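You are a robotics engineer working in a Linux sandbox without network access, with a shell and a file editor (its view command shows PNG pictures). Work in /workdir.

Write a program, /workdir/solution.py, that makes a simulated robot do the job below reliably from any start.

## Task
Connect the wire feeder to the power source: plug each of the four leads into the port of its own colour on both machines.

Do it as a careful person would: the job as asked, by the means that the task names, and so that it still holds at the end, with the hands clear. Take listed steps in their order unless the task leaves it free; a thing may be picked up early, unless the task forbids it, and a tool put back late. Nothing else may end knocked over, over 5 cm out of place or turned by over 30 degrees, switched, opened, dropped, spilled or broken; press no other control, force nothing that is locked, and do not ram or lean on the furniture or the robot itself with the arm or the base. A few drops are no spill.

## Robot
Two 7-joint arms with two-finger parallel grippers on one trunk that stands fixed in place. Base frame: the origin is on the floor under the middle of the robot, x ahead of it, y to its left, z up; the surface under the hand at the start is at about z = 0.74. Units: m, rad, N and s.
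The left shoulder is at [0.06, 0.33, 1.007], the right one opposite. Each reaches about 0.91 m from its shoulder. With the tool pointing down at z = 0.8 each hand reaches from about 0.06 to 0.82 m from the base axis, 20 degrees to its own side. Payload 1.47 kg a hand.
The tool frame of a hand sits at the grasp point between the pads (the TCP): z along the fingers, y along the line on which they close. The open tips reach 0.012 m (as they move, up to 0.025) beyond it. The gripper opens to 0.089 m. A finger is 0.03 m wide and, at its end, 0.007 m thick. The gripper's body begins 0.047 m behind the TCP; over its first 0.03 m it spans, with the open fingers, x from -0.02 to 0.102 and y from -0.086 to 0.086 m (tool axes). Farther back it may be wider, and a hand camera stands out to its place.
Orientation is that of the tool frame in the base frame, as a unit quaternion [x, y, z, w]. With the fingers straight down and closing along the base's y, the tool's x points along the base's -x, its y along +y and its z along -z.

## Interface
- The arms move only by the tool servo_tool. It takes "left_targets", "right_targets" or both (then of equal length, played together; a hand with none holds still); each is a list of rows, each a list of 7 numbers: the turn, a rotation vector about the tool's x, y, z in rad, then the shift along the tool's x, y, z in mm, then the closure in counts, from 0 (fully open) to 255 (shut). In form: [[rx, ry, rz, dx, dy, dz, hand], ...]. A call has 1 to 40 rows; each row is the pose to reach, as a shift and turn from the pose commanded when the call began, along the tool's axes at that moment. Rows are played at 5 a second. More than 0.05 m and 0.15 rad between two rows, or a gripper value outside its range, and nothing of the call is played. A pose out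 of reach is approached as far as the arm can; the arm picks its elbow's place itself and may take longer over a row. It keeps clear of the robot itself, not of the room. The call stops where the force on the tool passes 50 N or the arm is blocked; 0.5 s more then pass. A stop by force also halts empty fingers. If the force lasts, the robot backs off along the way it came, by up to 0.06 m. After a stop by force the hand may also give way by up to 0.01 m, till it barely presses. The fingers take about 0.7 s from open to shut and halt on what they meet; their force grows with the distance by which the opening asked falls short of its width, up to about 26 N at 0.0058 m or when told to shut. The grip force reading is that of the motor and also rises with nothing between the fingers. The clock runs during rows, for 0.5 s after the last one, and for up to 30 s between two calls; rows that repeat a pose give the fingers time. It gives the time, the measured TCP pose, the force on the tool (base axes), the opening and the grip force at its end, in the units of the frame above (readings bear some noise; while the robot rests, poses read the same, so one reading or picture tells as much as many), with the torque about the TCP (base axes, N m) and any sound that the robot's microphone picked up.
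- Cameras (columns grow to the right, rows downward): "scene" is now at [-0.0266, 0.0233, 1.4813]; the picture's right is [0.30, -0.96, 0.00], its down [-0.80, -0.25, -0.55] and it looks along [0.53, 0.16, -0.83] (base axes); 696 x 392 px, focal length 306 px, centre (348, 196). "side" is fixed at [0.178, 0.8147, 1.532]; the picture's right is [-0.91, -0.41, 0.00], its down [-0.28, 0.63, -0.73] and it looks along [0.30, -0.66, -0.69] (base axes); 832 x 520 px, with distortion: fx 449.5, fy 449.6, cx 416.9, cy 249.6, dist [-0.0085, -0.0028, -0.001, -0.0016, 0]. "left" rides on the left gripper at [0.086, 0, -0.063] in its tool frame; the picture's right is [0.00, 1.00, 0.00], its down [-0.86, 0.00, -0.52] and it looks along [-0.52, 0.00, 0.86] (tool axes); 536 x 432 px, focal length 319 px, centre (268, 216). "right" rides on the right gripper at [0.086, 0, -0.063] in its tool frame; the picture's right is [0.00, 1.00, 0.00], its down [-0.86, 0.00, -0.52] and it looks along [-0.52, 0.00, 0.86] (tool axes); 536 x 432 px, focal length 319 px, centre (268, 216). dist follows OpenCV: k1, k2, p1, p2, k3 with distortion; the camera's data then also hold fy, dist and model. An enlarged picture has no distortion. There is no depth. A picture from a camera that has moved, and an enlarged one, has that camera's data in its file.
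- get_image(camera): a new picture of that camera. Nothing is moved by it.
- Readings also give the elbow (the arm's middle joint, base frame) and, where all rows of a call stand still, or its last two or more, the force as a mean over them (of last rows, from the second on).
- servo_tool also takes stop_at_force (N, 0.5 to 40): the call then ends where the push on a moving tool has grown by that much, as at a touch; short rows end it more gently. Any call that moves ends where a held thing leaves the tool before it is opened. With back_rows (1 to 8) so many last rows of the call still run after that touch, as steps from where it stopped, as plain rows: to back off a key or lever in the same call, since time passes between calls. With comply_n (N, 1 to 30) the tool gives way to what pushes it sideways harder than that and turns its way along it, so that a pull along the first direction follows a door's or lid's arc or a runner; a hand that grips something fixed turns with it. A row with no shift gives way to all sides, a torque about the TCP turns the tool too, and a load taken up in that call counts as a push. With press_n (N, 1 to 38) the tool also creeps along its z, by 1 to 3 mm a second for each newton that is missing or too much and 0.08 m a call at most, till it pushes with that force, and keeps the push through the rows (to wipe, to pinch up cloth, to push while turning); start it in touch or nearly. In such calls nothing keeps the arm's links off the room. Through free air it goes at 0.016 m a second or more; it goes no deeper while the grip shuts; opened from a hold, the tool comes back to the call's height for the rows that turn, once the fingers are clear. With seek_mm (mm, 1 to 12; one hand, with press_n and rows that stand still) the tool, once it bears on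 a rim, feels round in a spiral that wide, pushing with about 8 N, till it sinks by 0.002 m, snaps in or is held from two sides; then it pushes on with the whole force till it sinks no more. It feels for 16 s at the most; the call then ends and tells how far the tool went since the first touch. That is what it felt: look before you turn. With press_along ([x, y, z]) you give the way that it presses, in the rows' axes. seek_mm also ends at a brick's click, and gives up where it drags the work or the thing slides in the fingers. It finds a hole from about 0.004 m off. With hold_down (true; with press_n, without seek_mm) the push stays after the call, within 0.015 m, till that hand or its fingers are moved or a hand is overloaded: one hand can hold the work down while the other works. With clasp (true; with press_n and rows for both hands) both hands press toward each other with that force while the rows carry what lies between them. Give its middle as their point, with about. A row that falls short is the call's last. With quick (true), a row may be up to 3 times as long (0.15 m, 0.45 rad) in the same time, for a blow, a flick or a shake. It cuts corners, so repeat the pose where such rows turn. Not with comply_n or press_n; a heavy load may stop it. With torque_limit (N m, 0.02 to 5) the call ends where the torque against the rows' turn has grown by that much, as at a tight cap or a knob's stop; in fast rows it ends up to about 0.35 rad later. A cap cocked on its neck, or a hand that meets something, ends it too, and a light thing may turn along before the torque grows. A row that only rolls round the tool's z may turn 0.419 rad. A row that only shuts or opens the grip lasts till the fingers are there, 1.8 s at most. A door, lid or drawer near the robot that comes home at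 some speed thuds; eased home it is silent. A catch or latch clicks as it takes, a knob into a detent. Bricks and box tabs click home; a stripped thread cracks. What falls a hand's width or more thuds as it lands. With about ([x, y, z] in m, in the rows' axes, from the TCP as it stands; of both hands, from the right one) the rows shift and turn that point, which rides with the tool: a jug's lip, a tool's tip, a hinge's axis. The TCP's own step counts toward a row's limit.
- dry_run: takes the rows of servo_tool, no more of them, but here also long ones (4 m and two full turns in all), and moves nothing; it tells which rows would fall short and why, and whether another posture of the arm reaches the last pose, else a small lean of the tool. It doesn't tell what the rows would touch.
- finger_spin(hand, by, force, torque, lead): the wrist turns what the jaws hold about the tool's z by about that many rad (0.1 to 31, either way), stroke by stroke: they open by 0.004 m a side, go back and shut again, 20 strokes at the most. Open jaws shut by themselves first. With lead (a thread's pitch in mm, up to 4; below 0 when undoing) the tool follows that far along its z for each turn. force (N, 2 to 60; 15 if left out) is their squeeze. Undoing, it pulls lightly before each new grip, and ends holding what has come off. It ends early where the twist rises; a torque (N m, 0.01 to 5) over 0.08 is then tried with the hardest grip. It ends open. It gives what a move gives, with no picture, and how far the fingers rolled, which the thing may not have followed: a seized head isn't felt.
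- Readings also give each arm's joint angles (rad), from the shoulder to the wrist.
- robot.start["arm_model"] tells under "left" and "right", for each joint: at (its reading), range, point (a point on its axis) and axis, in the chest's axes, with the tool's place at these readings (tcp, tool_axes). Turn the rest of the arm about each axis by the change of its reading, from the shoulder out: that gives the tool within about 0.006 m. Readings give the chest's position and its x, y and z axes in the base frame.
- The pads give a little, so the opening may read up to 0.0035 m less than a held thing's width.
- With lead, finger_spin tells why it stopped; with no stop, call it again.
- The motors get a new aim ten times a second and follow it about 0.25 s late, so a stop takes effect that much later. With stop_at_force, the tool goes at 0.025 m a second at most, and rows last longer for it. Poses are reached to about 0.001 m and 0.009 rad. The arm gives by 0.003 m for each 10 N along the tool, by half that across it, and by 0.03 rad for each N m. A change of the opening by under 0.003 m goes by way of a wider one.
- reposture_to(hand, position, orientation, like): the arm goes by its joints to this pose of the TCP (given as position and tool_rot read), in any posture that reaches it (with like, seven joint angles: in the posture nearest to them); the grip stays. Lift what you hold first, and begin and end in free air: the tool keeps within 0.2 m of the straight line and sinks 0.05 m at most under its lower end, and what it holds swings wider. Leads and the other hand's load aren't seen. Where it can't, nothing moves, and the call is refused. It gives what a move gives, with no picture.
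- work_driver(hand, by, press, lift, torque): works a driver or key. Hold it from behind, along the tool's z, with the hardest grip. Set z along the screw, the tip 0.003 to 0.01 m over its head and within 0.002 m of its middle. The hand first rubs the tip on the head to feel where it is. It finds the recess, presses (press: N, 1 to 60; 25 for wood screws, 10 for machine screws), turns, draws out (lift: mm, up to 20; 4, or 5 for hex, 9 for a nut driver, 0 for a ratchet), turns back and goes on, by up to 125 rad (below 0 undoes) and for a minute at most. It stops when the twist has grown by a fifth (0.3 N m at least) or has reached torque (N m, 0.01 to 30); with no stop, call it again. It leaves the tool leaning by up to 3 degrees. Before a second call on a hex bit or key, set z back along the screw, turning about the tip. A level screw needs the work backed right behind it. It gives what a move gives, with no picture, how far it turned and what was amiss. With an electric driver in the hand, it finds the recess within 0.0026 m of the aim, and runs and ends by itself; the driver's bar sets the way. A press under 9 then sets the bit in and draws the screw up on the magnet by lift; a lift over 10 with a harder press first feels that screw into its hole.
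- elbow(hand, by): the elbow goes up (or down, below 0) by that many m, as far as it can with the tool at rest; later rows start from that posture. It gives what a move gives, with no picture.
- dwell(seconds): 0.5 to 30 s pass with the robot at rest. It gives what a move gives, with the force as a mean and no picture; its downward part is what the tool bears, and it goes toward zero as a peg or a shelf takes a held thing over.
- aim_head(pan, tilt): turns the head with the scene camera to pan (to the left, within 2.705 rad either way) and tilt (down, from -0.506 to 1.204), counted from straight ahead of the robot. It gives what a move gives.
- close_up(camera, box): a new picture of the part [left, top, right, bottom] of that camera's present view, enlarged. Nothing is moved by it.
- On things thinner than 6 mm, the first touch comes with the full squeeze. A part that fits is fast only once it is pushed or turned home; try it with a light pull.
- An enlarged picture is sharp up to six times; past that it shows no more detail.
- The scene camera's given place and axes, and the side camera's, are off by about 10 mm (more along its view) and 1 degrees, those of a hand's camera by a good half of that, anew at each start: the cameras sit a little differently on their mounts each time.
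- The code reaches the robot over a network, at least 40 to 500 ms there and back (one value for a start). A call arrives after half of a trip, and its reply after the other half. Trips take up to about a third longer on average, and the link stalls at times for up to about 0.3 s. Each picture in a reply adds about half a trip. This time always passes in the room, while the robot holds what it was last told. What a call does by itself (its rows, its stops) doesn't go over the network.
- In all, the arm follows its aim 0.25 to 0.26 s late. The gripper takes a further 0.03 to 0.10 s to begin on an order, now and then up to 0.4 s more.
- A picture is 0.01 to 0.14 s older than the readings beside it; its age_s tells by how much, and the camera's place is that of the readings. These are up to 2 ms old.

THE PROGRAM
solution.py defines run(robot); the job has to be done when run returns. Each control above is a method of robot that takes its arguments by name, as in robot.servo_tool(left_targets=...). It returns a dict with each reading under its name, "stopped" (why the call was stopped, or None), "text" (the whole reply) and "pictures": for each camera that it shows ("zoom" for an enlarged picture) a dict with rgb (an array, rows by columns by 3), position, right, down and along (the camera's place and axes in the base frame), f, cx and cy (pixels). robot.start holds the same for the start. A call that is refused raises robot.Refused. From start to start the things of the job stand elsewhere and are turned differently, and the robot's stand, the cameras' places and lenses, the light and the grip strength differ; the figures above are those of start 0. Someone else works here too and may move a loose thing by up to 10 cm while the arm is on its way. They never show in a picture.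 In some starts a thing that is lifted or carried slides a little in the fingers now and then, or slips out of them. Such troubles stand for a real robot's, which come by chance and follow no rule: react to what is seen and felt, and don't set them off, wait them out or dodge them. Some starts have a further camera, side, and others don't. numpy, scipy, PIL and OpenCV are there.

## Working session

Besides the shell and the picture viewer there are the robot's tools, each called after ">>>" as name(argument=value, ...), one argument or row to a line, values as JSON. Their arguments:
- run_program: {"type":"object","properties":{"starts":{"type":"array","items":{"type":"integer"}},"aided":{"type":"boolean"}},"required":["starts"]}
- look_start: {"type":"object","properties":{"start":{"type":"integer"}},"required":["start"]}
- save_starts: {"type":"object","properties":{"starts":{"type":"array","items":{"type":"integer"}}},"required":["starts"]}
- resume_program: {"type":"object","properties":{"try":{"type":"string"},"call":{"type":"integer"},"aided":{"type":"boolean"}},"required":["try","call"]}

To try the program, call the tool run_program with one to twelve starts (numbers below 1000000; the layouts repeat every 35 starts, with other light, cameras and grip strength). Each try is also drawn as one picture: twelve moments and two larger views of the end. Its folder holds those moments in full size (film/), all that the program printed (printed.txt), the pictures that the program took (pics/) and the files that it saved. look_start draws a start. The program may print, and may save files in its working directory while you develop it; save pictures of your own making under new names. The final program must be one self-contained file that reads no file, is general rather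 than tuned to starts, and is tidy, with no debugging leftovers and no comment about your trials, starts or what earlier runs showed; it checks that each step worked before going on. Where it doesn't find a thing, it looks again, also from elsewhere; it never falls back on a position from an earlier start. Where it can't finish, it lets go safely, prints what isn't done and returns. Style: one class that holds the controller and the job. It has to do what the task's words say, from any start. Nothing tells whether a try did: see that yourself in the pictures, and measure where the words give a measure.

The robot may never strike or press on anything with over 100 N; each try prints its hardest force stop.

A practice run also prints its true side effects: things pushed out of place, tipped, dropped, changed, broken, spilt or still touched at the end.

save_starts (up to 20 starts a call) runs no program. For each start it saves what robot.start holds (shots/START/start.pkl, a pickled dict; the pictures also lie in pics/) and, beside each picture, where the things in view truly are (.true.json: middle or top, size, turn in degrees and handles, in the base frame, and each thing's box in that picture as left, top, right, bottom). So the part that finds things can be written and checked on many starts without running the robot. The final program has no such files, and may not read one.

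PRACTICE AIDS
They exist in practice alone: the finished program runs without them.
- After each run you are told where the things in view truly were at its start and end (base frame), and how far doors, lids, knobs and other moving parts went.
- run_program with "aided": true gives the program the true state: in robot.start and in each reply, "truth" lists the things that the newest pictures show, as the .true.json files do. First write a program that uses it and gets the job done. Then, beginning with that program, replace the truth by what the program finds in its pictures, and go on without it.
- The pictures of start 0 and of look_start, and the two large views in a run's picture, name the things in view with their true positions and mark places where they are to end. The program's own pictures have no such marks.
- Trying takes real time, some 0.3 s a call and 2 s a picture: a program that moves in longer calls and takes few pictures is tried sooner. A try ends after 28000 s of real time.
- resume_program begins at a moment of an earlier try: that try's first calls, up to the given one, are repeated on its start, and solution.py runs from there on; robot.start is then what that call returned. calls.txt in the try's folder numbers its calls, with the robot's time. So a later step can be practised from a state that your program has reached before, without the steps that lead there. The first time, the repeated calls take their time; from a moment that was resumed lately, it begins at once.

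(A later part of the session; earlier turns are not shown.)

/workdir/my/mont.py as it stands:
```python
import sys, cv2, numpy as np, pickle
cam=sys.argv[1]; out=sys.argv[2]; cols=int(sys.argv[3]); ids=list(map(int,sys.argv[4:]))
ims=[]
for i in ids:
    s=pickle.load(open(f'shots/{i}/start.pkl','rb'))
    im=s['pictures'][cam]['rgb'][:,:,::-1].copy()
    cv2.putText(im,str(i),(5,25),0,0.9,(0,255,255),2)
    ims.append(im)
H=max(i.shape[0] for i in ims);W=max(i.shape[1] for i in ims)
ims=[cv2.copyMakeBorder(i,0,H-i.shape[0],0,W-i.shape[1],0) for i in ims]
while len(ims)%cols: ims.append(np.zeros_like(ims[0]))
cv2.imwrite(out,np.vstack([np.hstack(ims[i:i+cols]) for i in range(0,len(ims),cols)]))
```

View /workdir/my/m1.png

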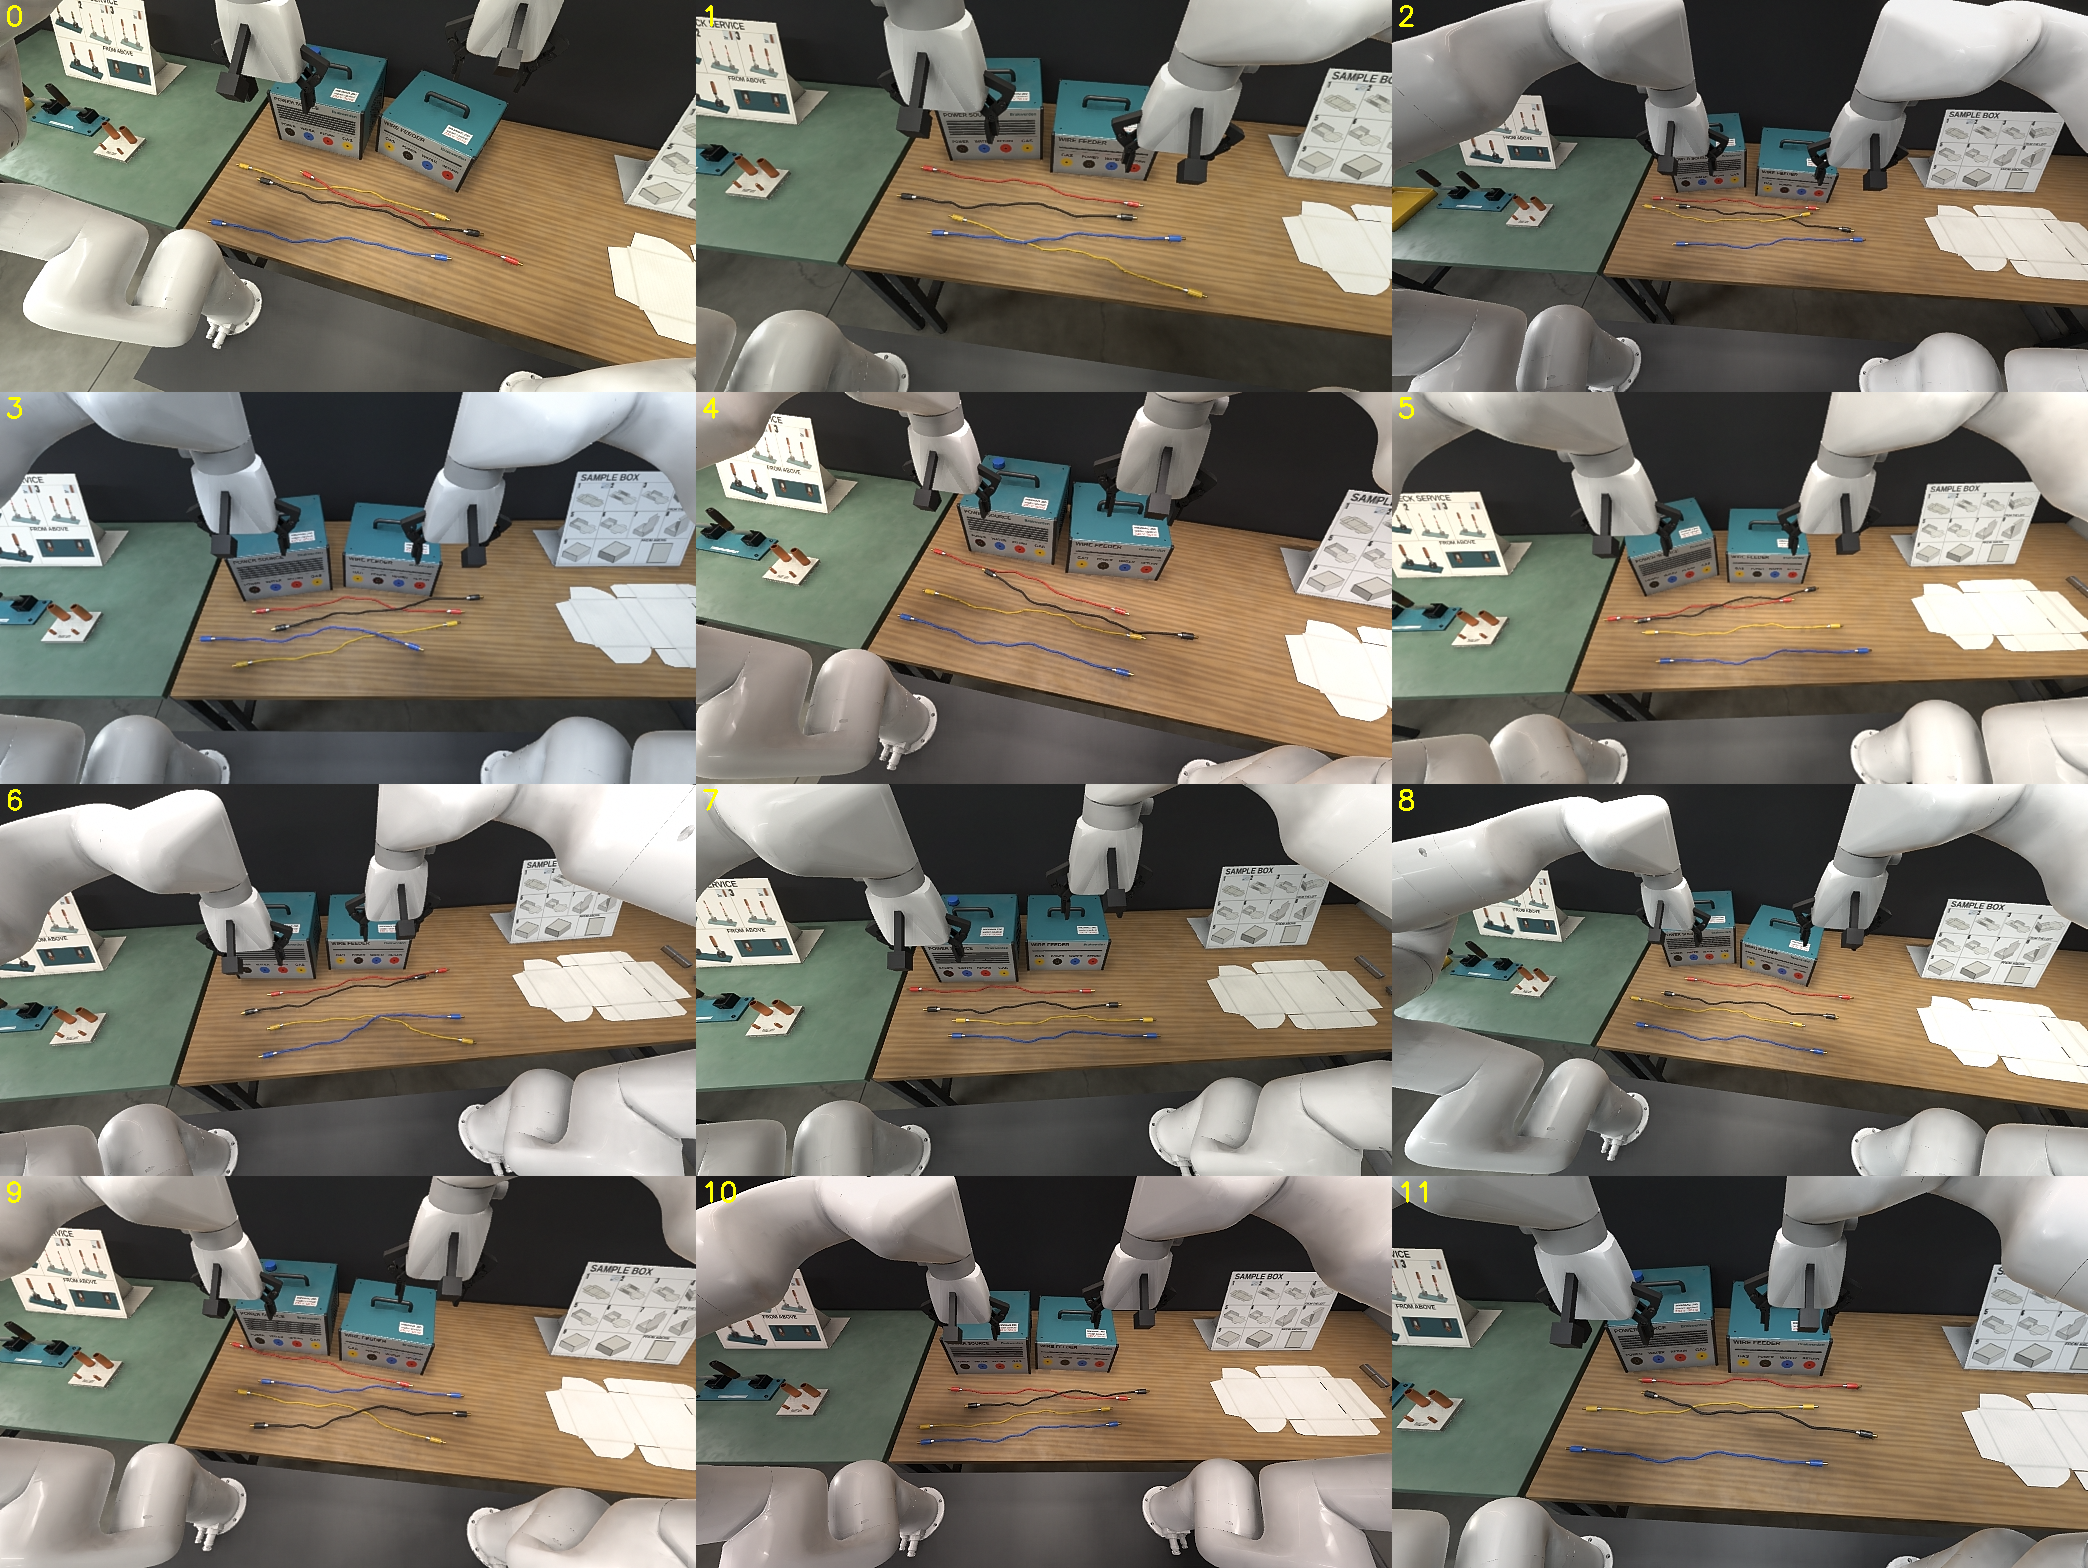

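```bash
cd /workdir; python3 my/mont.py scene my/m2.png 3 12 13 14 15 16 17 18 19 20 21 22 23; python3 my/mont.py scene my/m3.png 3 24 25 26 27 28 29 30 31 32 33 34
cat > my/truths.py <<'E'
import json,glob,pickle,numpy as np
def truth(i):
    T={}
    for f in glob.glob(f'/workdir/shots/{i}/pics/*.true.json'):
        for t in json.load(open(f))['things']:
            T[(t['name'],tuple(t['centre']) if 'centre' in t else None)]=t
    return list(T.values())
if __name__=='__main__':
  for i in range(35):
    s=pickle.load(open(f'shots/{i}/start.pkl','rb'))
    print(i,s['left_position'],s['right_position'],s['chest position'],s['head pan, tilt'],{c:(p['f'],p['rgb'].shape[:2]) for c,p in s['pictures'].items()}, s['pictures']['scene']['position'])
    for t in sorted(truth(i),key=lambda t:t['name']):
        if 'hose' in t['name'] or 'cable' in t['name']: continue
        print('   ',t['name'][:9],t['centre'],t.get('yaw'),t.get('tilt'),t['size'] if 'plug' not in t['name'] else '',end=';')
    print()
E
python3 my/truths.py
```

```text
0 [0.3097, 0.2401, 1.174] [0.458, -0.0663, 1.1713] [0.0, -0.0, 1.0071] [0.3, 0.984] {'scene': (306.3, (392, 696)), 'right': (319.1, (432, 536)), 'left': (319.1, (432, 536)), 'side': (449.5, (520, 832))} [-0.0266  0.0233  1.4813]
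    black plu [0.408, 0.42, 0.749] -1.0 90 ;    black plu [0.415, -0.186, 0.749] -173.0 87 ;    blue plug [0.242, 0.484, 0.747] 8.0 90 ;    blue plug [0.322, -0.114, 0.747] -172.0 90 ;    red plug [0.468, 0.308, 0.748] -16.0 87 ;    red plug [0.366, -0.285, 0.747] 172.0 90 ;    wire feed [0.708, -0.037, 0.835] -108.0 0 [0.28, 0.26, 0.189];    yellow pl [0.442, 0.507, 0.747] 0.0 90 ;    yellow pl [0.441, -0.097, 0.747] 173.0 90 ;
1 [0.3508, 0.174, 1.1521] [0.3715, -0.124, 1.1022] [0.0001, -0.0, 1.0069] [0.138, 0.908] {'scene': (317.2, (392, 696)), 'right': (319.1, (432, 536)), 'left': (319.1, (432, 536)), 'side': (497.7, (520, 832))} [-0.0184  0.0115  1.4876]
    black plu [0.506, 0.448, 0.749] 1.0 90 ;    black plu [0.52, -0.156, 0.749] -179.0 90 ;    blue plug [0.406, 0.326, 0.747] 5.0 90 ;    blue plug [0.473, -0.275, 0.747] -173.0 90 ;    red plug [0.617, 0.427, 0.747] -5.0 90 ;    red plug [0.568, -0.175, 0.747] 175.0 90 ;    yellow pl [0.457, 0.289, 0.747] -9.0 90 ;    yellow pl [0.333, -0.303, 0.747] 168.0 90 ;
2 [0.3638, 0.1448, 1.1473] [0.3529, -0.1698, 1.1453] [-0.0, -0.0, 1.0069] [0.079, 0.862] {'scene': (251.9, (392, 696)), 'right': (319.1, (432, 536)), 'left': (319.1, (432, 536)), 'side': (719.3, (520, 832))} [-0.0148  0.0068  1.4916]
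    black plu [0.574, 0.275, 0.749] -1.0 90 ;    black plu [0.507, -0.326, 0.749] 172.0 90 ;    blue plug [0.412, 0.246, 0.747] 5.0 90 ;    blue plug [0.469, -0.356, 0.747] -175.0 90 ;    red plug [0.609, 0.386, 0.747] 4.0 90 ;    red plug [0.599, -0.219, 0.747] 179.0 90 ;    yellow pl [0.566, 0.407, 0.747] -10.0 90 ;    yellow pl [0.567, -0.191, 0.748] -163.0 86 ;
3 [0.3532, 0.1689, 1.1528] [0.3583, -0.158, 1.1268] [-0.0001, -0.0001, 1.0072] [-0.009, 0.899] {'scene': (299.0, (392, 696)), 'right': (319.1, (432, 536)), 'left': (319.1, (432, 536)), 'side': (489.1, (520, 832))} [-1.6900e-02 -7.0000e-04  1.4884e+00]
    black plu [0.441, 0.215, 0.749] -166.0 91 ;    black plu [0.552, -0.379, 0.75] 2.0 93 ;    blue plug [0.407, 0.424, 0.747] 2.0 90 ;    blue plug [0.381, -0.168, 0.748] 158.0 88 ;    red plug [0.503, 0.285, 0.747] 10.0 90 ;    red plug [0.5, -0.309, 0.747] 176.0 90 ;    yellow pl [0.33, 0.302, 0.747] 13.0 90 ;    yellow pl [0.458, -0.288, 0.747] -169.0 90 ;
4 [0.3893, 0.2507, 1.1163] [0.3854, -0.0695, 1.1664] [-0.0001, 0.0001, 1.007] [0.213, 0.958] {'scene': (305.1, (392, 696)), 'right': (319.1, (432, 536)), 'left': (319.1, (432, 536)), 'side': (721.1, (520, 832))} [-0.023   0.017   1.4834]
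    black plu [0.513, 0.284, 0.749] -21.0 90 ;    black plu [0.419, -0.307, 0.749] -177.0 90 ;    blue plug [0.313, 0.463, 0.747] -3.0 90 ;    blue plug [0.281, -0.14, 0.747] 177.0 90 ;    power sou [0.721, 0.237, 0.855] -90.0 0 [0.28, 0.26, 0.229];    red plug [0.561, 0.472, 0.747] -10.0 90 ;    red plug [0.459, -0.124, 0.747] 170.0 90 ;    yellow pl [0.407, 0.432, 0.747] -2.0 90 ;    yellow pl [0.388, -0.17, 0.747] -179.0 90 ;
5 [0.3519, 0.1718, 1.1739] [0.3583, -0.1579, 1.1632] [-0.0001, 0.0, 1.007] [-0.037, 0.883] {'scene': (260.8, (392, 696)), 'right': (319.1, (432, 536)), 'left': (319.1, (432, 536)), 'side': (721.1, (520, 832))} [-0.016  -0.0031  1.4897]
    black plu [0.47, 0.315, 0.749] 10.0 90 ;    black plu [0.585, -0.277, 0.749] -169.0 90 ;    blue plug [0.326, 0.219, 0.747] 1.0 90 ;    blue plug [0.339, -0.385, 0.747] -179.0 90 ;    red plug [0.482, 0.419, 0.747] 6.0 90 ;    red plug [0.54, -0.182, 0.747] -174.0 90 ;    yellow pl [0.425, 0.282, 0.747] 0.0 90 ;    yellow pl [0.429, -0.322, 0.747] -180.0 90 ;
6 [0.356, 0.1632, 1.0993] [0.3765, -0.108, 1.1308] [0.0002, 0.0001, 1.0071] [-0.065, 0.89] {'scene': (264.2, (392, 696)), 'right': (319.1, (432, 536)), 'left': (319.1, (432, 536)), 'side': (589.9, (520, 832))} [-0.0166 -0.0056  1.4891]
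    black plu [0.46, 0.299, 0.749] 9.0 90 ;    black plu [0.554, -0.298, 0.749] -171.0 90 ;    blue plug [0.306, 0.223, 0.747] 9.0 90 ;    blue plug [0.382, -0.365, 0.747] 174.0 90 ;    red plug [0.527, 0.222, 0.747] 5.0 90 ;    red plug [0.575, -0.38, 0.747] -175.0 90 ;    yellow pl [0.397, 0.211, 0.747] 12.0 90 ;    yellow pl [0.297, -0.372, 0.747] 164.0 90 ;
7 [0.3411, 0.1922, 1.131] [0.3758, -0.1099, 1.196] [-0.0, 0.0001, 1.0071] [-0.066, 0.89] {'scene': (261.8, (392, 696)), 'right': (319.1, (432, 536)), 'left': (319.1, (432, 536)), 'side': (537.1, (520, 832))} [-0.0167 -0.0056  1.489 ]
    black plu [0.462, 0.342, 0.749] -2.0 90 ;    black plu [0.445, -0.261, 0.749] 178.0 90 ;    blue plug [0.363, 0.249, 0.747] -3.0 90 ;    blue plug [0.328, -0.354, 0.747] 177.0 90 ;    red plug [0.549, 0.421, 0.747] -4.0 90 ;    red plug [0.508, -0.181, 0.747] 176.0 90 ;    yellow pl [0.417, 0.243, 0.747] -3.0 90 ;    yellow pl [0.385, -0.36, 0.747] 177.0 90 ;
8 [0.4104, 0.2144, 1.0932] [0.3704, -0.127, 1.1609] [-0.0001, 0.0001, 1.007] [0.12, 0.897] {'scene': (237.5, (392, 696)), 'right': (319.1, (432, 536)), 'left': (319.1, (432, 536)), 'side': (721.1, (520, 832))} [-0.0175  0.0102  1.4884]
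    black plu [0.476, 0.347, 0.749] -2.0 90 ;    black plu [0.453, -0.257, 0.749] 178.0 90 ;    blue plug [0.335, 0.399, 0.747] -2.0 90 ;    blue plug [0.318, -0.204, 0.747] 178.0 90 ;    power sou [0.772, 0.278, 0.855] -78.0 0 [0.28, 0.26, 0.229];    red plug [0.558, 0.281, 0.747] -1.0 90 ;    red plug [0.547, -0.323, 0.747] 179.0 90 ;    yellow pl [0.439, 0.463, 0.747] -3.0 90 ;    yellow pl [0.407, -0.14, 0.747] 177.0 90 ;
9 [0.3847, 0.2575, 1.0938] [0.3803, -0.0925, 1.1655] [0.0, -0.0001, 1.0071] [0.106, 0.949] {'scene': (264.8, (392, 696)), 'right': (319.1, (432, 536)), 'left': (319.1, (432, 536)), 'side': (598.1, (520, 832))} [-0.021   0.0086  1.4841]
    black plu [0.272, 0.296, 0.749] 7.0 90 ;    black plu [0.372, -0.295, 0.749] -179.0 90 ;    blue plug [0.424, 0.318, 0.747] 1.0 90 ;    blue plug [0.437, -0.285, 0.747] -179.0 90 ;    power sou [0.686, 0.271, 0.855] -90.0 0 [0.28, 0.26, 0.229];    red plug [0.564, 0.466, 0.747] -10.0 90 ;    red plug [0.461, -0.129, 0.747] 170.0 90 ;    wire feed [0.652, -0.062, 0.835] -97.0 0 [0.28, 0.26, 0.189];    yellow pl [0.378, 0.381, 0.747] -4.0 90 ;    yellow pl [0.283, -0.212, 0.747] 170.0 90 ;
10 [0.3596, 0.1551, 1.1193] [0.3592, -0.1558, 1.154] [0.0, 0.0001, 1.007] [0.0, 0.927] {'scene': (243.5, (392, 696)), 'right': (319.1, (432, 536)), 'left': (319.1, (432, 536)), 'side': (475.6, (520, 832))} [-1.880e-02 -1.000e-04  1.486e+00]
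    black plu [0.382, 0.246, 0.749] 6.0 90 ;    black plu [0.438, -0.356, 0.749] -177.0 90 ;    blue plug [0.254, 0.37, 0.747] 6.0 90 ;    blue plug [0.313, -0.231, 0.747] -174.0 90 ;    power sou [0.652, 0.191, 0.855] -90.0 0 [0.28, 0.26, 0.229];    red plug [0.45, 0.319, 0.747] -3.0 90 ;    red plug [0.411, -0.283, 0.747] 177.0 90 ;    yellow pl [0.305, 0.387, 0.747] 6.0 90 ;    yellow pl [0.369, -0.214, 0.747] -174.0 90 ;
11 [0.3283, 0.2138, 1.1518] [0.386, -0.0667, 1.1357] [-0.0, 0.0002, 1.0071] [0.042, 0.888] {'scene': (313.1, (392, 696)), 'right': (319.1, (432, 536)), 'left': (319.1, (432, 536)), 'side': (721.1, (520, 832))} [-0.0164  0.0035  1.4891]
    black plu [0.492, 0.294, 0.749] -15.0 88 ;    black plu [0.397, -0.299, 0.749] 170.0 90 ;    blue plug [0.317, 0.441, 0.747] 0.0 90 ;    blue plug [0.312, -0.163, 0.747] 180.0 90 ;    red plug [0.544, 0.315, 0.747] 1.0 90 ;    red plug [0.554, -0.289, 0.747] -179.0 90 ;    yellow pl [0.437, 0.445, 0.747] 4.0 90 ;    yellow pl [0.475, -0.157, 0.747] -177.0 90 ;
12 [0.349, 0.1778, 1.1629] [0.3523, -0.171, 1.1865] [-0.0002, 0.0002, 1.0071] [0.017, 0.857] {'scene': (314.7, (392, 696)), 'right': (319.1, (432, 536)), 'left': (319.1, (432, 536)), 'side': (497.3, (520, 832))} [-0.0143  0.0015  1.4919]
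    black plu [0.501, 0.363, 0.749] 0.0 90 ;    black plu [0.498, -0.241, 0.749] 180.0 90 ;    blue plug [0.396, 0.222, 0.748] -10.0 88 ;    blue plug [0.348, -0.379, 0.747] 176.0 90 ;    red plug [0.533, 0.284, 0.747] 9.0 90 ;    red plug [0.63, -0.312, 0.747] -171.0 90 ;    yellow pl [0.373, 0.355, 0.747] 5.0 90 ;    yellow pl [0.45, -0.244, 0.747] -173.0 90 ;
13 [0.3388, 0.1964, 1.1575] [0.3781, -0.1016, 1.1647] [-0.0, 0.0001, 1.0069] [-0.054, 0.969] {'scene': (273.4, (392, 696)), 'right': (319.1, (432, 536)), 'left': (319.1, (432, 536)), 'side': (494.1, (520, 832))} [-0.022  -0.0043  1.4826]
    black plu [0.405, 0.325, 0.749] -1.0 90 ;    black plu [0.365, -0.277, 0.749] 173.0 90 ;    blue plug [0.298, 0.306, 0.747] -6.0 90 ;    blue plug [0.233, -0.295, 0.747] 174.0 90 ;    red plug [0.452, 0.398, 0.747] 4.0 90 ;    red plug [0.493, -0.204, 0.747] -176.0 90 ;    yellow pl [0.4, 0.44, 0.747] -5.0 90 ;    yellow pl [0.456, -0.153, 0.748] -153.0 87 ;
14 [0.334, 0.2049, 1.1853] [0.3722, -0.1215, 1.1957] [0.0002, -0.0, 1.007] [0.15, 0.923] {'scene': (260.6, (392, 696)), 'right': (319.1, (432, 536)), 'left': (319.1, (432, 536)), 'side': (693.3, (520, 832))} [-0.0197  0.0124  1.4863]
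    black plu [0.489, 0.43, 0.75] -179.0 92 ;    black plu [0.484, -0.175, 0.75] -3.0 94 ;    blue plug [0.292, 0.424, 0.747] -1.0 90 ;    blue plug [0.284, -0.18, 0.747] 179.0 90 ;    red plug [0.469, 0.32, 0.747] 5.0 90 ;    red plug [0.595, -0.266, 0.747] -170.0 90 ;    yellow pl [0.421, 0.436, 0.747] -7.0 90 ;    yellow pl [0.349, -0.164, 0.747] 173.0 90 ;
15 [0.3386, 0.1968, 1.1484] [0.3879, -0.0522, 1.1062] [0.0001, 0.0001, 1.007] [0.169, 0.873] {'scene': (292.8, (392, 696)), 'right': (319.1, (432, 536)), 'left': (319.1, (432, 536)), 'side': (697.6, (520, 832))} [-0.0166  0.0145  1.4905]
    black plu [0.573, 0.351, 0.749] -21.0 88 ;    black plu [0.51, -0.245, 0.749] -179.0 90 ;    blue plug [0.393, 0.401, 0.747] -4.0 90 ;    blue plug [0.351, -0.202, 0.747] 176.0 90 ;    red plug [0.479, 0.353, 0.747] -3.0 90 ;    red plug [0.445, -0.25, 0.747] 177.0 90 ;    yellow pl [0.53, 0.481, 0.747] -1.0 90 ;    yellow pl [0.547, -0.118, 0.747] 172.0 90 ;
16 [0.3604, 0.1532, 1.1281] [0.3565, -0.1621, 1.1115] [0.0, -0.0001, 1.0071] [0.051, 0.953] {'scene': (245.5, (392, 696)), 'right': (319.1, (432, 536)), 'left': (319.1, (432, 536)), 'side': (698.3, (520, 832))} [-0.0208  0.0042  1.4839]
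    black plu [0.42, 0.291, 0.749] -1.0 90 ;    black plu [0.402, -0.312, 0.749] 178.0 90 ;    blue plug [0.308, 0.345, 0.747] -3.0 90 ;    blue plug [0.263, -0.258, 0.747] -171.0 90 ;    power sou [0.658, 0.196, 0.855] -91.0 0 [0.28, 0.26, 0.229];    red plug [0.465, 0.413, 0.747] -1.0 90 ;    red plug [0.451, -0.19, 0.747] 179.0 90 ;    wire feed [0.656, -0.16, 0.835] -106.0 0 [0.28, 0.26, 0.189];    yellow pl [0.478, 0.227, 0.748] -45.0 86 ;    yellow pl [0.301, -0.323, 0.747] -179.0 90 ;
17 [0.3503, 0.1754, 1.182] [0.3671, -0.1363, 1.1976] [0.0003, -0.0001, 1.007] [-0.035, 0.927] {'scene': (315.0, (392, 696)), 'right': (319.1, (432, 536)), 'left': (319.1, (432, 536)), 'side': (571.3, (520, 832))} [-0.019  -0.0029  1.4859]
    black plu [0.426, 0.256, 0.749] -5.0 90 ;    black plu [0.356, -0.345, 0.749] 172.0 90 ;    blue plug [0.268, 0.318, 0.747] 4.0 90 ;    blue plug [0.307, -0.285, 0.747] -176.0 90 ;    red plug [0.457, 0.388, 0.747] -2.0 90 ;    red plug [0.44, -0.216, 0.747] 178.0 90 ;    yellow pl [0.368, 0.28, 0.747] 1.0 90 ;    yellow pl [0.432, -0.319, 0.747] -177.0 90 ;
18 [0.4126, 0.2714, 1.1061] [0.3736, -0.1173, 1.0941] [0.0001, 0.0002, 1.0071] [0.016, 0.935] {'scene': (307.9, (392, 696)), 'right': (319.1, (432, 536)), 'left': (319.1, (432, 536)), 'side': (517.2, (520, 832))} [-1.9500e-02  1.3000e-03  1.4853e+00]
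    black plu [0.386, 0.32, 0.749] -5.0 90 ;    black plu [0.312, -0.279, 0.749] 169.0 90 ;    blue plug [0.292, 0.319, 0.748] 26.0 88 ;    blue plug [0.41, -0.271, 0.747] -170.0 90 ;    power sou [0.645, 0.256, 0.855] -92.0 0 [0.28, 0.26, 0.229];    red plug [0.43, 0.317, 0.747] 8.0 90 ;    red plug [0.513, -0.281, 0.747] -172.0 90 ;    wire feed [0.648, -0.069, 0.835] -93.0 0 [0.28, 0.26, 0.189];    yellow pl [0.363, 0.347, 0.747] 0.0 90 ;    yellow pl [0.272, -0.252, 0.747] 174.0 90 ;
19 [0.4143, 0.206, 1.0927] [0.3714, -0.1245, 1.1106] [0.0001, 0.0001, 1.0068] [0.19, 1.012] {'scene': (298.1, (392, 696)), 'right': (319.1, (432, 536)), 'left': (319.1, (432, 536)), 'side': (621.5, (520, 832))} [-0.0265  0.0146  1.4791]
    black plu [0.399, 0.293, 0.749] 2.0 90 ;    black plu [0.42, -0.311, 0.749] -178.0 90 ;    blue plug [0.322, 0.353, 0.747] 1.0 90 ;    blue plug [0.323, -0.252, 0.747] -179.0 90 ;    power sou [0.638, 0.204, 0.855] -80.0 0 [0.28, 0.26, 0.229];    red plug [0.452, 0.336, 0.747] 1.0 90 ;    red plug [0.457, -0.267, 0.747] -180.0 90 ;    wire feed [0.651, -0.131, 0.835] -86.0 0 [0.28, 0.26, 0.189];    yellow pl [0.256, 0.344, 0.747] 4.0 90 ;    yellow pl [0.383, -0.238, 0.747] -169.0 90 ;
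20 [0.334, 0.2046, 1.1632] [0.3807, -0.092, 1.1198] [-0.0001, -0.0, 1.0069] [-0.007, 0.894] {'scene': (259.4, (392, 696)), 'right': (319.1, (432, 536)), 'left': (319.1, (432, 536)), 'side': (599.2, (520, 832))} [-1.6700e-02 -7.0000e-04  1.4888e+00]
    black plu [0.561, 0.406, 0.749] 1.0 90 ;    black plu [0.566, -0.198, 0.749] -179.0 90 ;    blue plug [0.36, 0.431, 0.747] -4.0 90 ;    blue plug [0.319, -0.172, 0.747] 176.0 90 ;    red plug [0.482, 0.415, 0.747] 1.0 90 ;    red plug [0.491, -0.189, 0.747] -179.0 90 ;    yellow pl [0.378, 0.331, 0.747] -2.0 90 ;    yellow pl [0.352, -0.272, 0.747] 178.0 90 ;
21 [0.3555, 0.1648, 1.1605] [0.374, -0.1165, 1.1388] [-0.0001, -0.0001, 1.007] [-0.098, 0.915] {'scene': (306.3, (392, 696)), 'right': (319.1, (432, 536)), 'left': (319.1, (432, 536)), 'side': (721.1, (520, 832))} [-0.0184 -0.0083  1.4871]
    black plu [0.533, 0.282, 0.749] -6.0 90 ;    black plu [0.453, -0.318, 0.749] 170.0 90 ;    blue plug [0.279, 0.242, 0.747] 1.0 90 ;    blue plug [0.285, -0.362, 0.747] -179.0 90 ;    red plug [0.436, 0.36, 0.747] -2.0 90 ;    red plug [0.522, -0.231, 0.747] -155.0 90 ;    yellow pl [0.515, 0.415, 0.747] -9.0 90 ;    yellow pl [0.392, -0.179, 0.747] 173.0 90 ;
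22 [0.3081, 0.2414, 1.1816] [0.3858, -0.0672, 1.1896] [0.0, -0.0002, 1.0069] [0.195, 0.92] {'scene': (319.0, (392, 696)), 'right': (319.1, (432, 536)), 'left': (319.1, (432, 536)), 'side': (540.8, (520, 832))} [-0.0201  0.0163  1.4865]
    black plu [0.534, 0.364, 0.749] 0.0 90 ;    black plu [0.479, -0.239, 0.749] 173.0 90 ;    blue plug [0.38, 0.514, 0.747] -5.0 90 ;    blue plug [0.328, -0.088, 0.747] 175.0 90 ;    red plug [0.475, 0.444, 0.747] 3.0 90 ;    red plug [0.531, -0.157, 0.748] -167.0 86 ;    yellow pl [0.431, 0.363, 0.747] -11.0 90 ;    yellow pl [0.314, -0.23, 0.747] 169.0 90 ;
23 [0.3741, 0.3437, 1.1989] [0.3915, 0.001, 1.1247] [-0.0, -0.0001, 1.0071] [0.176, 0.956] {'scene': (318.0, (392, 696)), 'right': (319.1, (432, 536)), 'left': (319.1, (432, 536)), 'side': (721.1, (520, 832))} [-0.0222  0.0143  1.4835]
    black plu [0.407, 0.425, 0.749] -2.0 90 ;    black plu [0.379, -0.176, 0.749] 174.0 90 ;    blue plug [0.262, 0.444, 0.747] 14.0 90 ;    blue plug [0.438, -0.135, 0.747] -161.0 90 ;    red plug [0.46, 0.398, 0.747] 0.0 90 ;    red plug [0.461, -0.206, 0.747] -180.0 90 ;    wire feed [0.679, -0.005, 0.835] -101.0 0 [0.28, 0.26, 0.189];    yellow pl [0.351, 0.417, 0.747] -16.0 90 ;    yellow pl [0.239, -0.173, 0.747] 168.0 90 ;
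24 [0.3747, 0.2713, 1.0938] [0.3697, -0.129, 1.1196] [-0.0, -0.0001, 1.0069] [0.143, 0.937] {'scene': (313.5, (392, 696)), 'right': (319.1, (432, 536)), 'left': (319.1, (432, 536)), 'side': (578.7, (520, 832))} [-0.0205  0.0116  1.485 ]
    black plu [0.432, 0.326, 0.749] 6.0 90 ;    black plu [0.487, -0.271, 0.749] 179.0 90 ;    blue plug [0.273, 0.268, 0.747] 12.0 90 ;    blue plug [0.394, -0.323, 0.747] -170.0 90 ;    power sou [0.682, 0.273, 0.855] -81.0 0 [0.28, 0.26, 0.229];    red plug [0.473, 0.441, 0.747] -1.0 90 ;    red plug [0.395, -0.15, 0.747] 156.0 90 ;    wire feed [0.692, -0.095, 0.835] -113.0 0 [0.28, 0.26, 0.189];    yellow pl [0.398, 0.469, 0.747] -4.0 90 ;    yellow pl [0.316, -0.124, 0.748] 157.0 87 ;
25 [0.3396, 0.1949, 1.1151] [0.3854, -0.0694, 1.1768] [0.0, -0.0001, 1.0072] [0.056, 0.941] {'scene': (301.4, (392, 696)), 'right': (319.1, (432, 536)), 'left': (319.1, (432, 536)), 'side': (623.4, (520, 832))} [-0.0199  0.0046  1.4849]
    black plu [0.427, 0.433, 0.749] -1.0 90 ;    black plu [0.417, -0.171, 0.749] 179.0 90 ;    blue plug [0.235, 0.321, 0.747] 9.0 90 ;    blue plug [0.329, -0.275, 0.747] -171.0 90 ;    power sou [0.673, 0.248, 0.855] -97.0 0 [0.28, 0.26, 0.229];    red plug [0.383, 0.328, 0.747] 1.0 90 ;    red plug [0.394, -0.276, 0.747] -179.0 90 ;    yellow pl [0.33, 0.312, 0.747] -4.0 90 ;    yellow pl [0.287, -0.289, 0.747] 179.0 90 ;
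26 [0.3819, 0.0867, 1.1234] [0.3616, -0.1499, 1.1557] [0.0, -0.0, 1.007] [-0.024, 0.923] {'scene': (281.4, (392, 696)), 'right': (319.1, (432, 536)), 'left': (319.1, (432, 536)), 'side': (584.5, (520, 832))} [-0.0186 -0.002   1.4863]
    black plu [0.505, 0.204, 0.749] 165.0 90 ;    black plu [0.429, -0.393, 0.75] -2.0 94 ;    blue plug [0.321, 0.296, 0.747] -4.0 90 ;    blue plug [0.278, -0.306, 0.747] 176.0 90 ;    power sou [0.683, 0.161, 0.855] -92.0 0 [0.28, 0.26, 0.229];    red plug [0.447, 0.234, 0.747] 0.0 90 ;    red plug [0.46, -0.369, 0.747] -179.0 90 ;    wire feed [0.653, -0.181, 0.835] -100.0 0 [0.28, 0.26, 0.189];    yellow pl [0.462, 0.365, 0.747] -9.0 90 ;    yellow pl [0.37, -0.232, 0.747] 171.0 90 ;
27 [0.3505, 0.1746, 1.1029] [0.3666, -0.1376, 1.1555] [0.0001, -0.0001, 1.007] [0.133, 0.935] {'scene': (267.6, (392, 696)), 'right': (319.1, (432, 536)), 'left': (319.1, (432, 536)), 'side': (466.5, (520, 832))} [-0.0203  0.0108  1.4852]
    black plu [0.403, 0.323, 0.749] -11.0 90 ;    black plu [0.261, -0.265, 0.749] 166.0 90 ;    blue plug [0.304, 0.449, 0.747] 5.0 90 ;    blue plug [0.306, -0.157, 0.748] 180.0 87 ;    power sou [0.654, 0.271, 0.855] -73.0 0 [0.28, 0.26, 0.229];    red plug [0.451, 0.362, 0.747] 1.0 90 ;    red plug [0.458, -0.242, 0.747] -179.0 90 ;    yellow pl [0.268, 0.378, 0.747] 8.0 90 ;    yellow pl [0.369, -0.216, 0.747] -176.0 90 ;
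28 [0.3559, 0.1635, 1.1907] [0.3761, -0.1086, 1.198] [-0.0001, -0.0001, 1.007] [0.026, 0.815] {'scene': (243.8, (392, 696)), 'right': (319.1, (432, 536)), 'left': (319.1, (432, 536)), 'side': (600.0, (520, 832))} [-0.0118  0.0024  1.4956]
    black plu [0.544, 0.423, 0.749] -1.0 90 ;    black plu [0.57, -0.178, 0.749] 180.0 90 ;    blue plug [0.388, 0.285, 0.747] 5.0 90 ;    blue plug [0.437, -0.317, 0.747] -175.0 90 ;    red plug [0.627, 0.397, 0.747] 0.0 90 ;    red plug [0.631, -0.207, 0.747] -180.0 90 ;    yellow pl [0.58, 0.326, 0.747] -6.0 90 ;    yellow pl [0.513, -0.274, 0.747] 174.0 90 ;
29 [0.3315, 0.2087, 1.1281] [0.3831, -0.0821, 1.1872] [0.0, 0.0001, 1.007] [0.23, 0.948] {'scene': (274.3, (392, 696)), 'right': (319.1, (432, 536)), 'left': (319.1, (432, 536)), 'side': (568.1, (520, 832))} [-0.0226  0.0186  1.4842]
    black plu [0.44, 0.34, 0.749] -10.0 88 ;    black plu [0.325, -0.254, 0.749] 170.0 90 ;    blue plug [0.365, 0.422, 0.747] -7.0 90 ;    blue plug [0.287, -0.177, 0.747] 173.0 90 ;    red plug [0.498, 0.383, 0.747] 10.0 90 ;    red plug [0.604, -0.212, 0.747] -170.0 90 ;    yellow pl [0.439, 0.47, 0.747] -5.0 90 ;    yellow pl [0.386, -0.131, 0.747] 174.0 90 ;
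30 [0.3543, 0.2982, 1.1497] [0.3867, -0.0607, 1.1083] [-0.0003, -0.0, 1.007] [0.155, 0.873] {'scene': (255.0, (392, 696)), 'right': (319.1, (432, 536)), 'left': (319.1, (432, 536)), 'side': (655.3, (520, 832))} [-0.0163  0.0134  1.4906]
    black plu [0.479, 0.461, 0.749] -1.0 90 ;    black plu [0.473, -0.143, 0.749] -175.0 90 ;    blue plug [0.344, 0.369, 0.747] 3.0 90 ;    blue plug [0.38, -0.234, 0.747] -177.0 90 ;    red plug [0.591, 0.561, 0.747] -10.0 90 ;    red plug [0.581, -0.034, 0.747] -161.0 90 ;    yellow pl [0.346, 0.54, 0.747] 7.0 90 ;    yellow pl [0.422, -0.059, 0.747] -173.0 90 ;
31 [0.3553, 0.1647, 1.1093] [0.3506, -0.1742, 1.1497] [0.0002, -0.0, 1.007] [-0.061, 0.846] {'scene': (233.7, (392, 696)), 'right': (319.1, (432, 536)), 'left': (319.1, (432, 536)), 'side': (451.7, (520, 832))} [-0.0138 -0.0055  1.493 ]
    black plu [0.535, 0.249, 0.749] -10.0 90 ;    black plu [0.429, -0.346, 0.749] 170.0 90 ;    blue plug [0.41, 0.421, 0.747] -2.0 90 ;    blue plug [0.492, -0.165, 0.748] -150.0 85 ;    red plug [0.608, 0.324, 0.747] -2.0 90 ;    red plug [0.59, -0.28, 0.747] 178.0 90 ;    yellow pl [0.507, 0.353, 0.747] -9.0 90 ;    yellow pl [0.416, -0.245, 0.747] 179.0 90 ;
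32 [0.3273, 0.2149, 1.1873] [0.4602, -0.0482, 1.1351] [0.0, -0.0, 1.0071] [0.096, 0.911] {'scene': (270.8, (392, 696)), 'right': (319.1, (432, 536)), 'left': (319.1, (432, 536)), 'side': (606.0, (520, 832))} [-0.0182  0.008   1.4873]
    black plu [0.434, 0.362, 0.749] -1.0 88 ;    black plu [0.453, -0.239, 0.749] 179.0 90 ;    blue plug [0.369, 0.328, 0.747] -8.0 90 ;    blue plug [0.28, -0.269, 0.747] 172.0 90 ;    red plug [0.518, 0.471, 0.747] -1.0 90 ;    red plug [0.518, -0.133, 0.755] 177.0 95 ;    wire feed [0.737, -0.052, 0.835] -109.0 0 [0.28, 0.26, 0.189];    yellow pl [0.407, 0.402, 0.747] 11.0 90 ;    yellow pl [0.533, -0.189, 0.747] -166.0 91 ;
33 [0.4066, 0.2212, 1.1668] [0.3572, -0.1595, 1.1837] [-0.0001, -0.0003, 1.007] [-0.009, 0.822] {'scene': (305.3, (392, 696)), 'right': (319.1, (432, 536)), 'left': (319.1, (432, 536)), 'side': (595.1, (520, 832))} [-1.220e-02 -8.000e-04  1.495e+00]
    black plu [0.638, 0.253, 0.749] -4.0 90 ;    black plu [0.591, -0.349, 0.749] 176.0 90 ;    blue plug [0.414, 0.261, 0.747] 3.0 90 ;    blue plug [0.445, -0.342, 0.747] -177.0 90 ;    red plug [0.676, 0.295, 0.747] -2.0 90 ;    red plug [0.651, -0.308, 0.747] 178.0 90 ;    yellow pl [0.533, 0.401, 0.747] 5.0 90 ;    yellow pl [0.58, -0.201, 0.747] -175.0 90 ;
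34 [0.3383, 0.1974, 1.1997] [0.3553, -0.1647, 1.1089] [-0.0001, 0.0002, 1.0069] [0.054, 0.953] {'scene': (282.8, (392, 696)), 'right': (319.1, (432, 536)), 'left': (319.1, (432, 536)), 'side': (497.2, (520, 832))} [-0.0209  0.0044  1.4839]
    black plu [0.41, 0.252, 0.749] -6.0 90 ;    black plu [0.372, -0.352, 0.749] 178.0 90 ;    blue plug [0.228, 0.237, 0.747] 10.0 90 ;    blue plug [0.329, -0.359, 0.747] -170.0 90 ;    red plug [0.464, 0.232, 0.747] 7.0 90 ;    red plug [0.541, -0.367, 0.747] -173.0 90 ;    wire feed [0.664, -0.107, 0.835] -88.0 0 [0.28, 0.26, 0.189];    yellow pl [0.381, 0.417, 0.747] -2.0 90 ;    yellow pl [0.357, -0.186, 0.747] 178.0 90 ;
```

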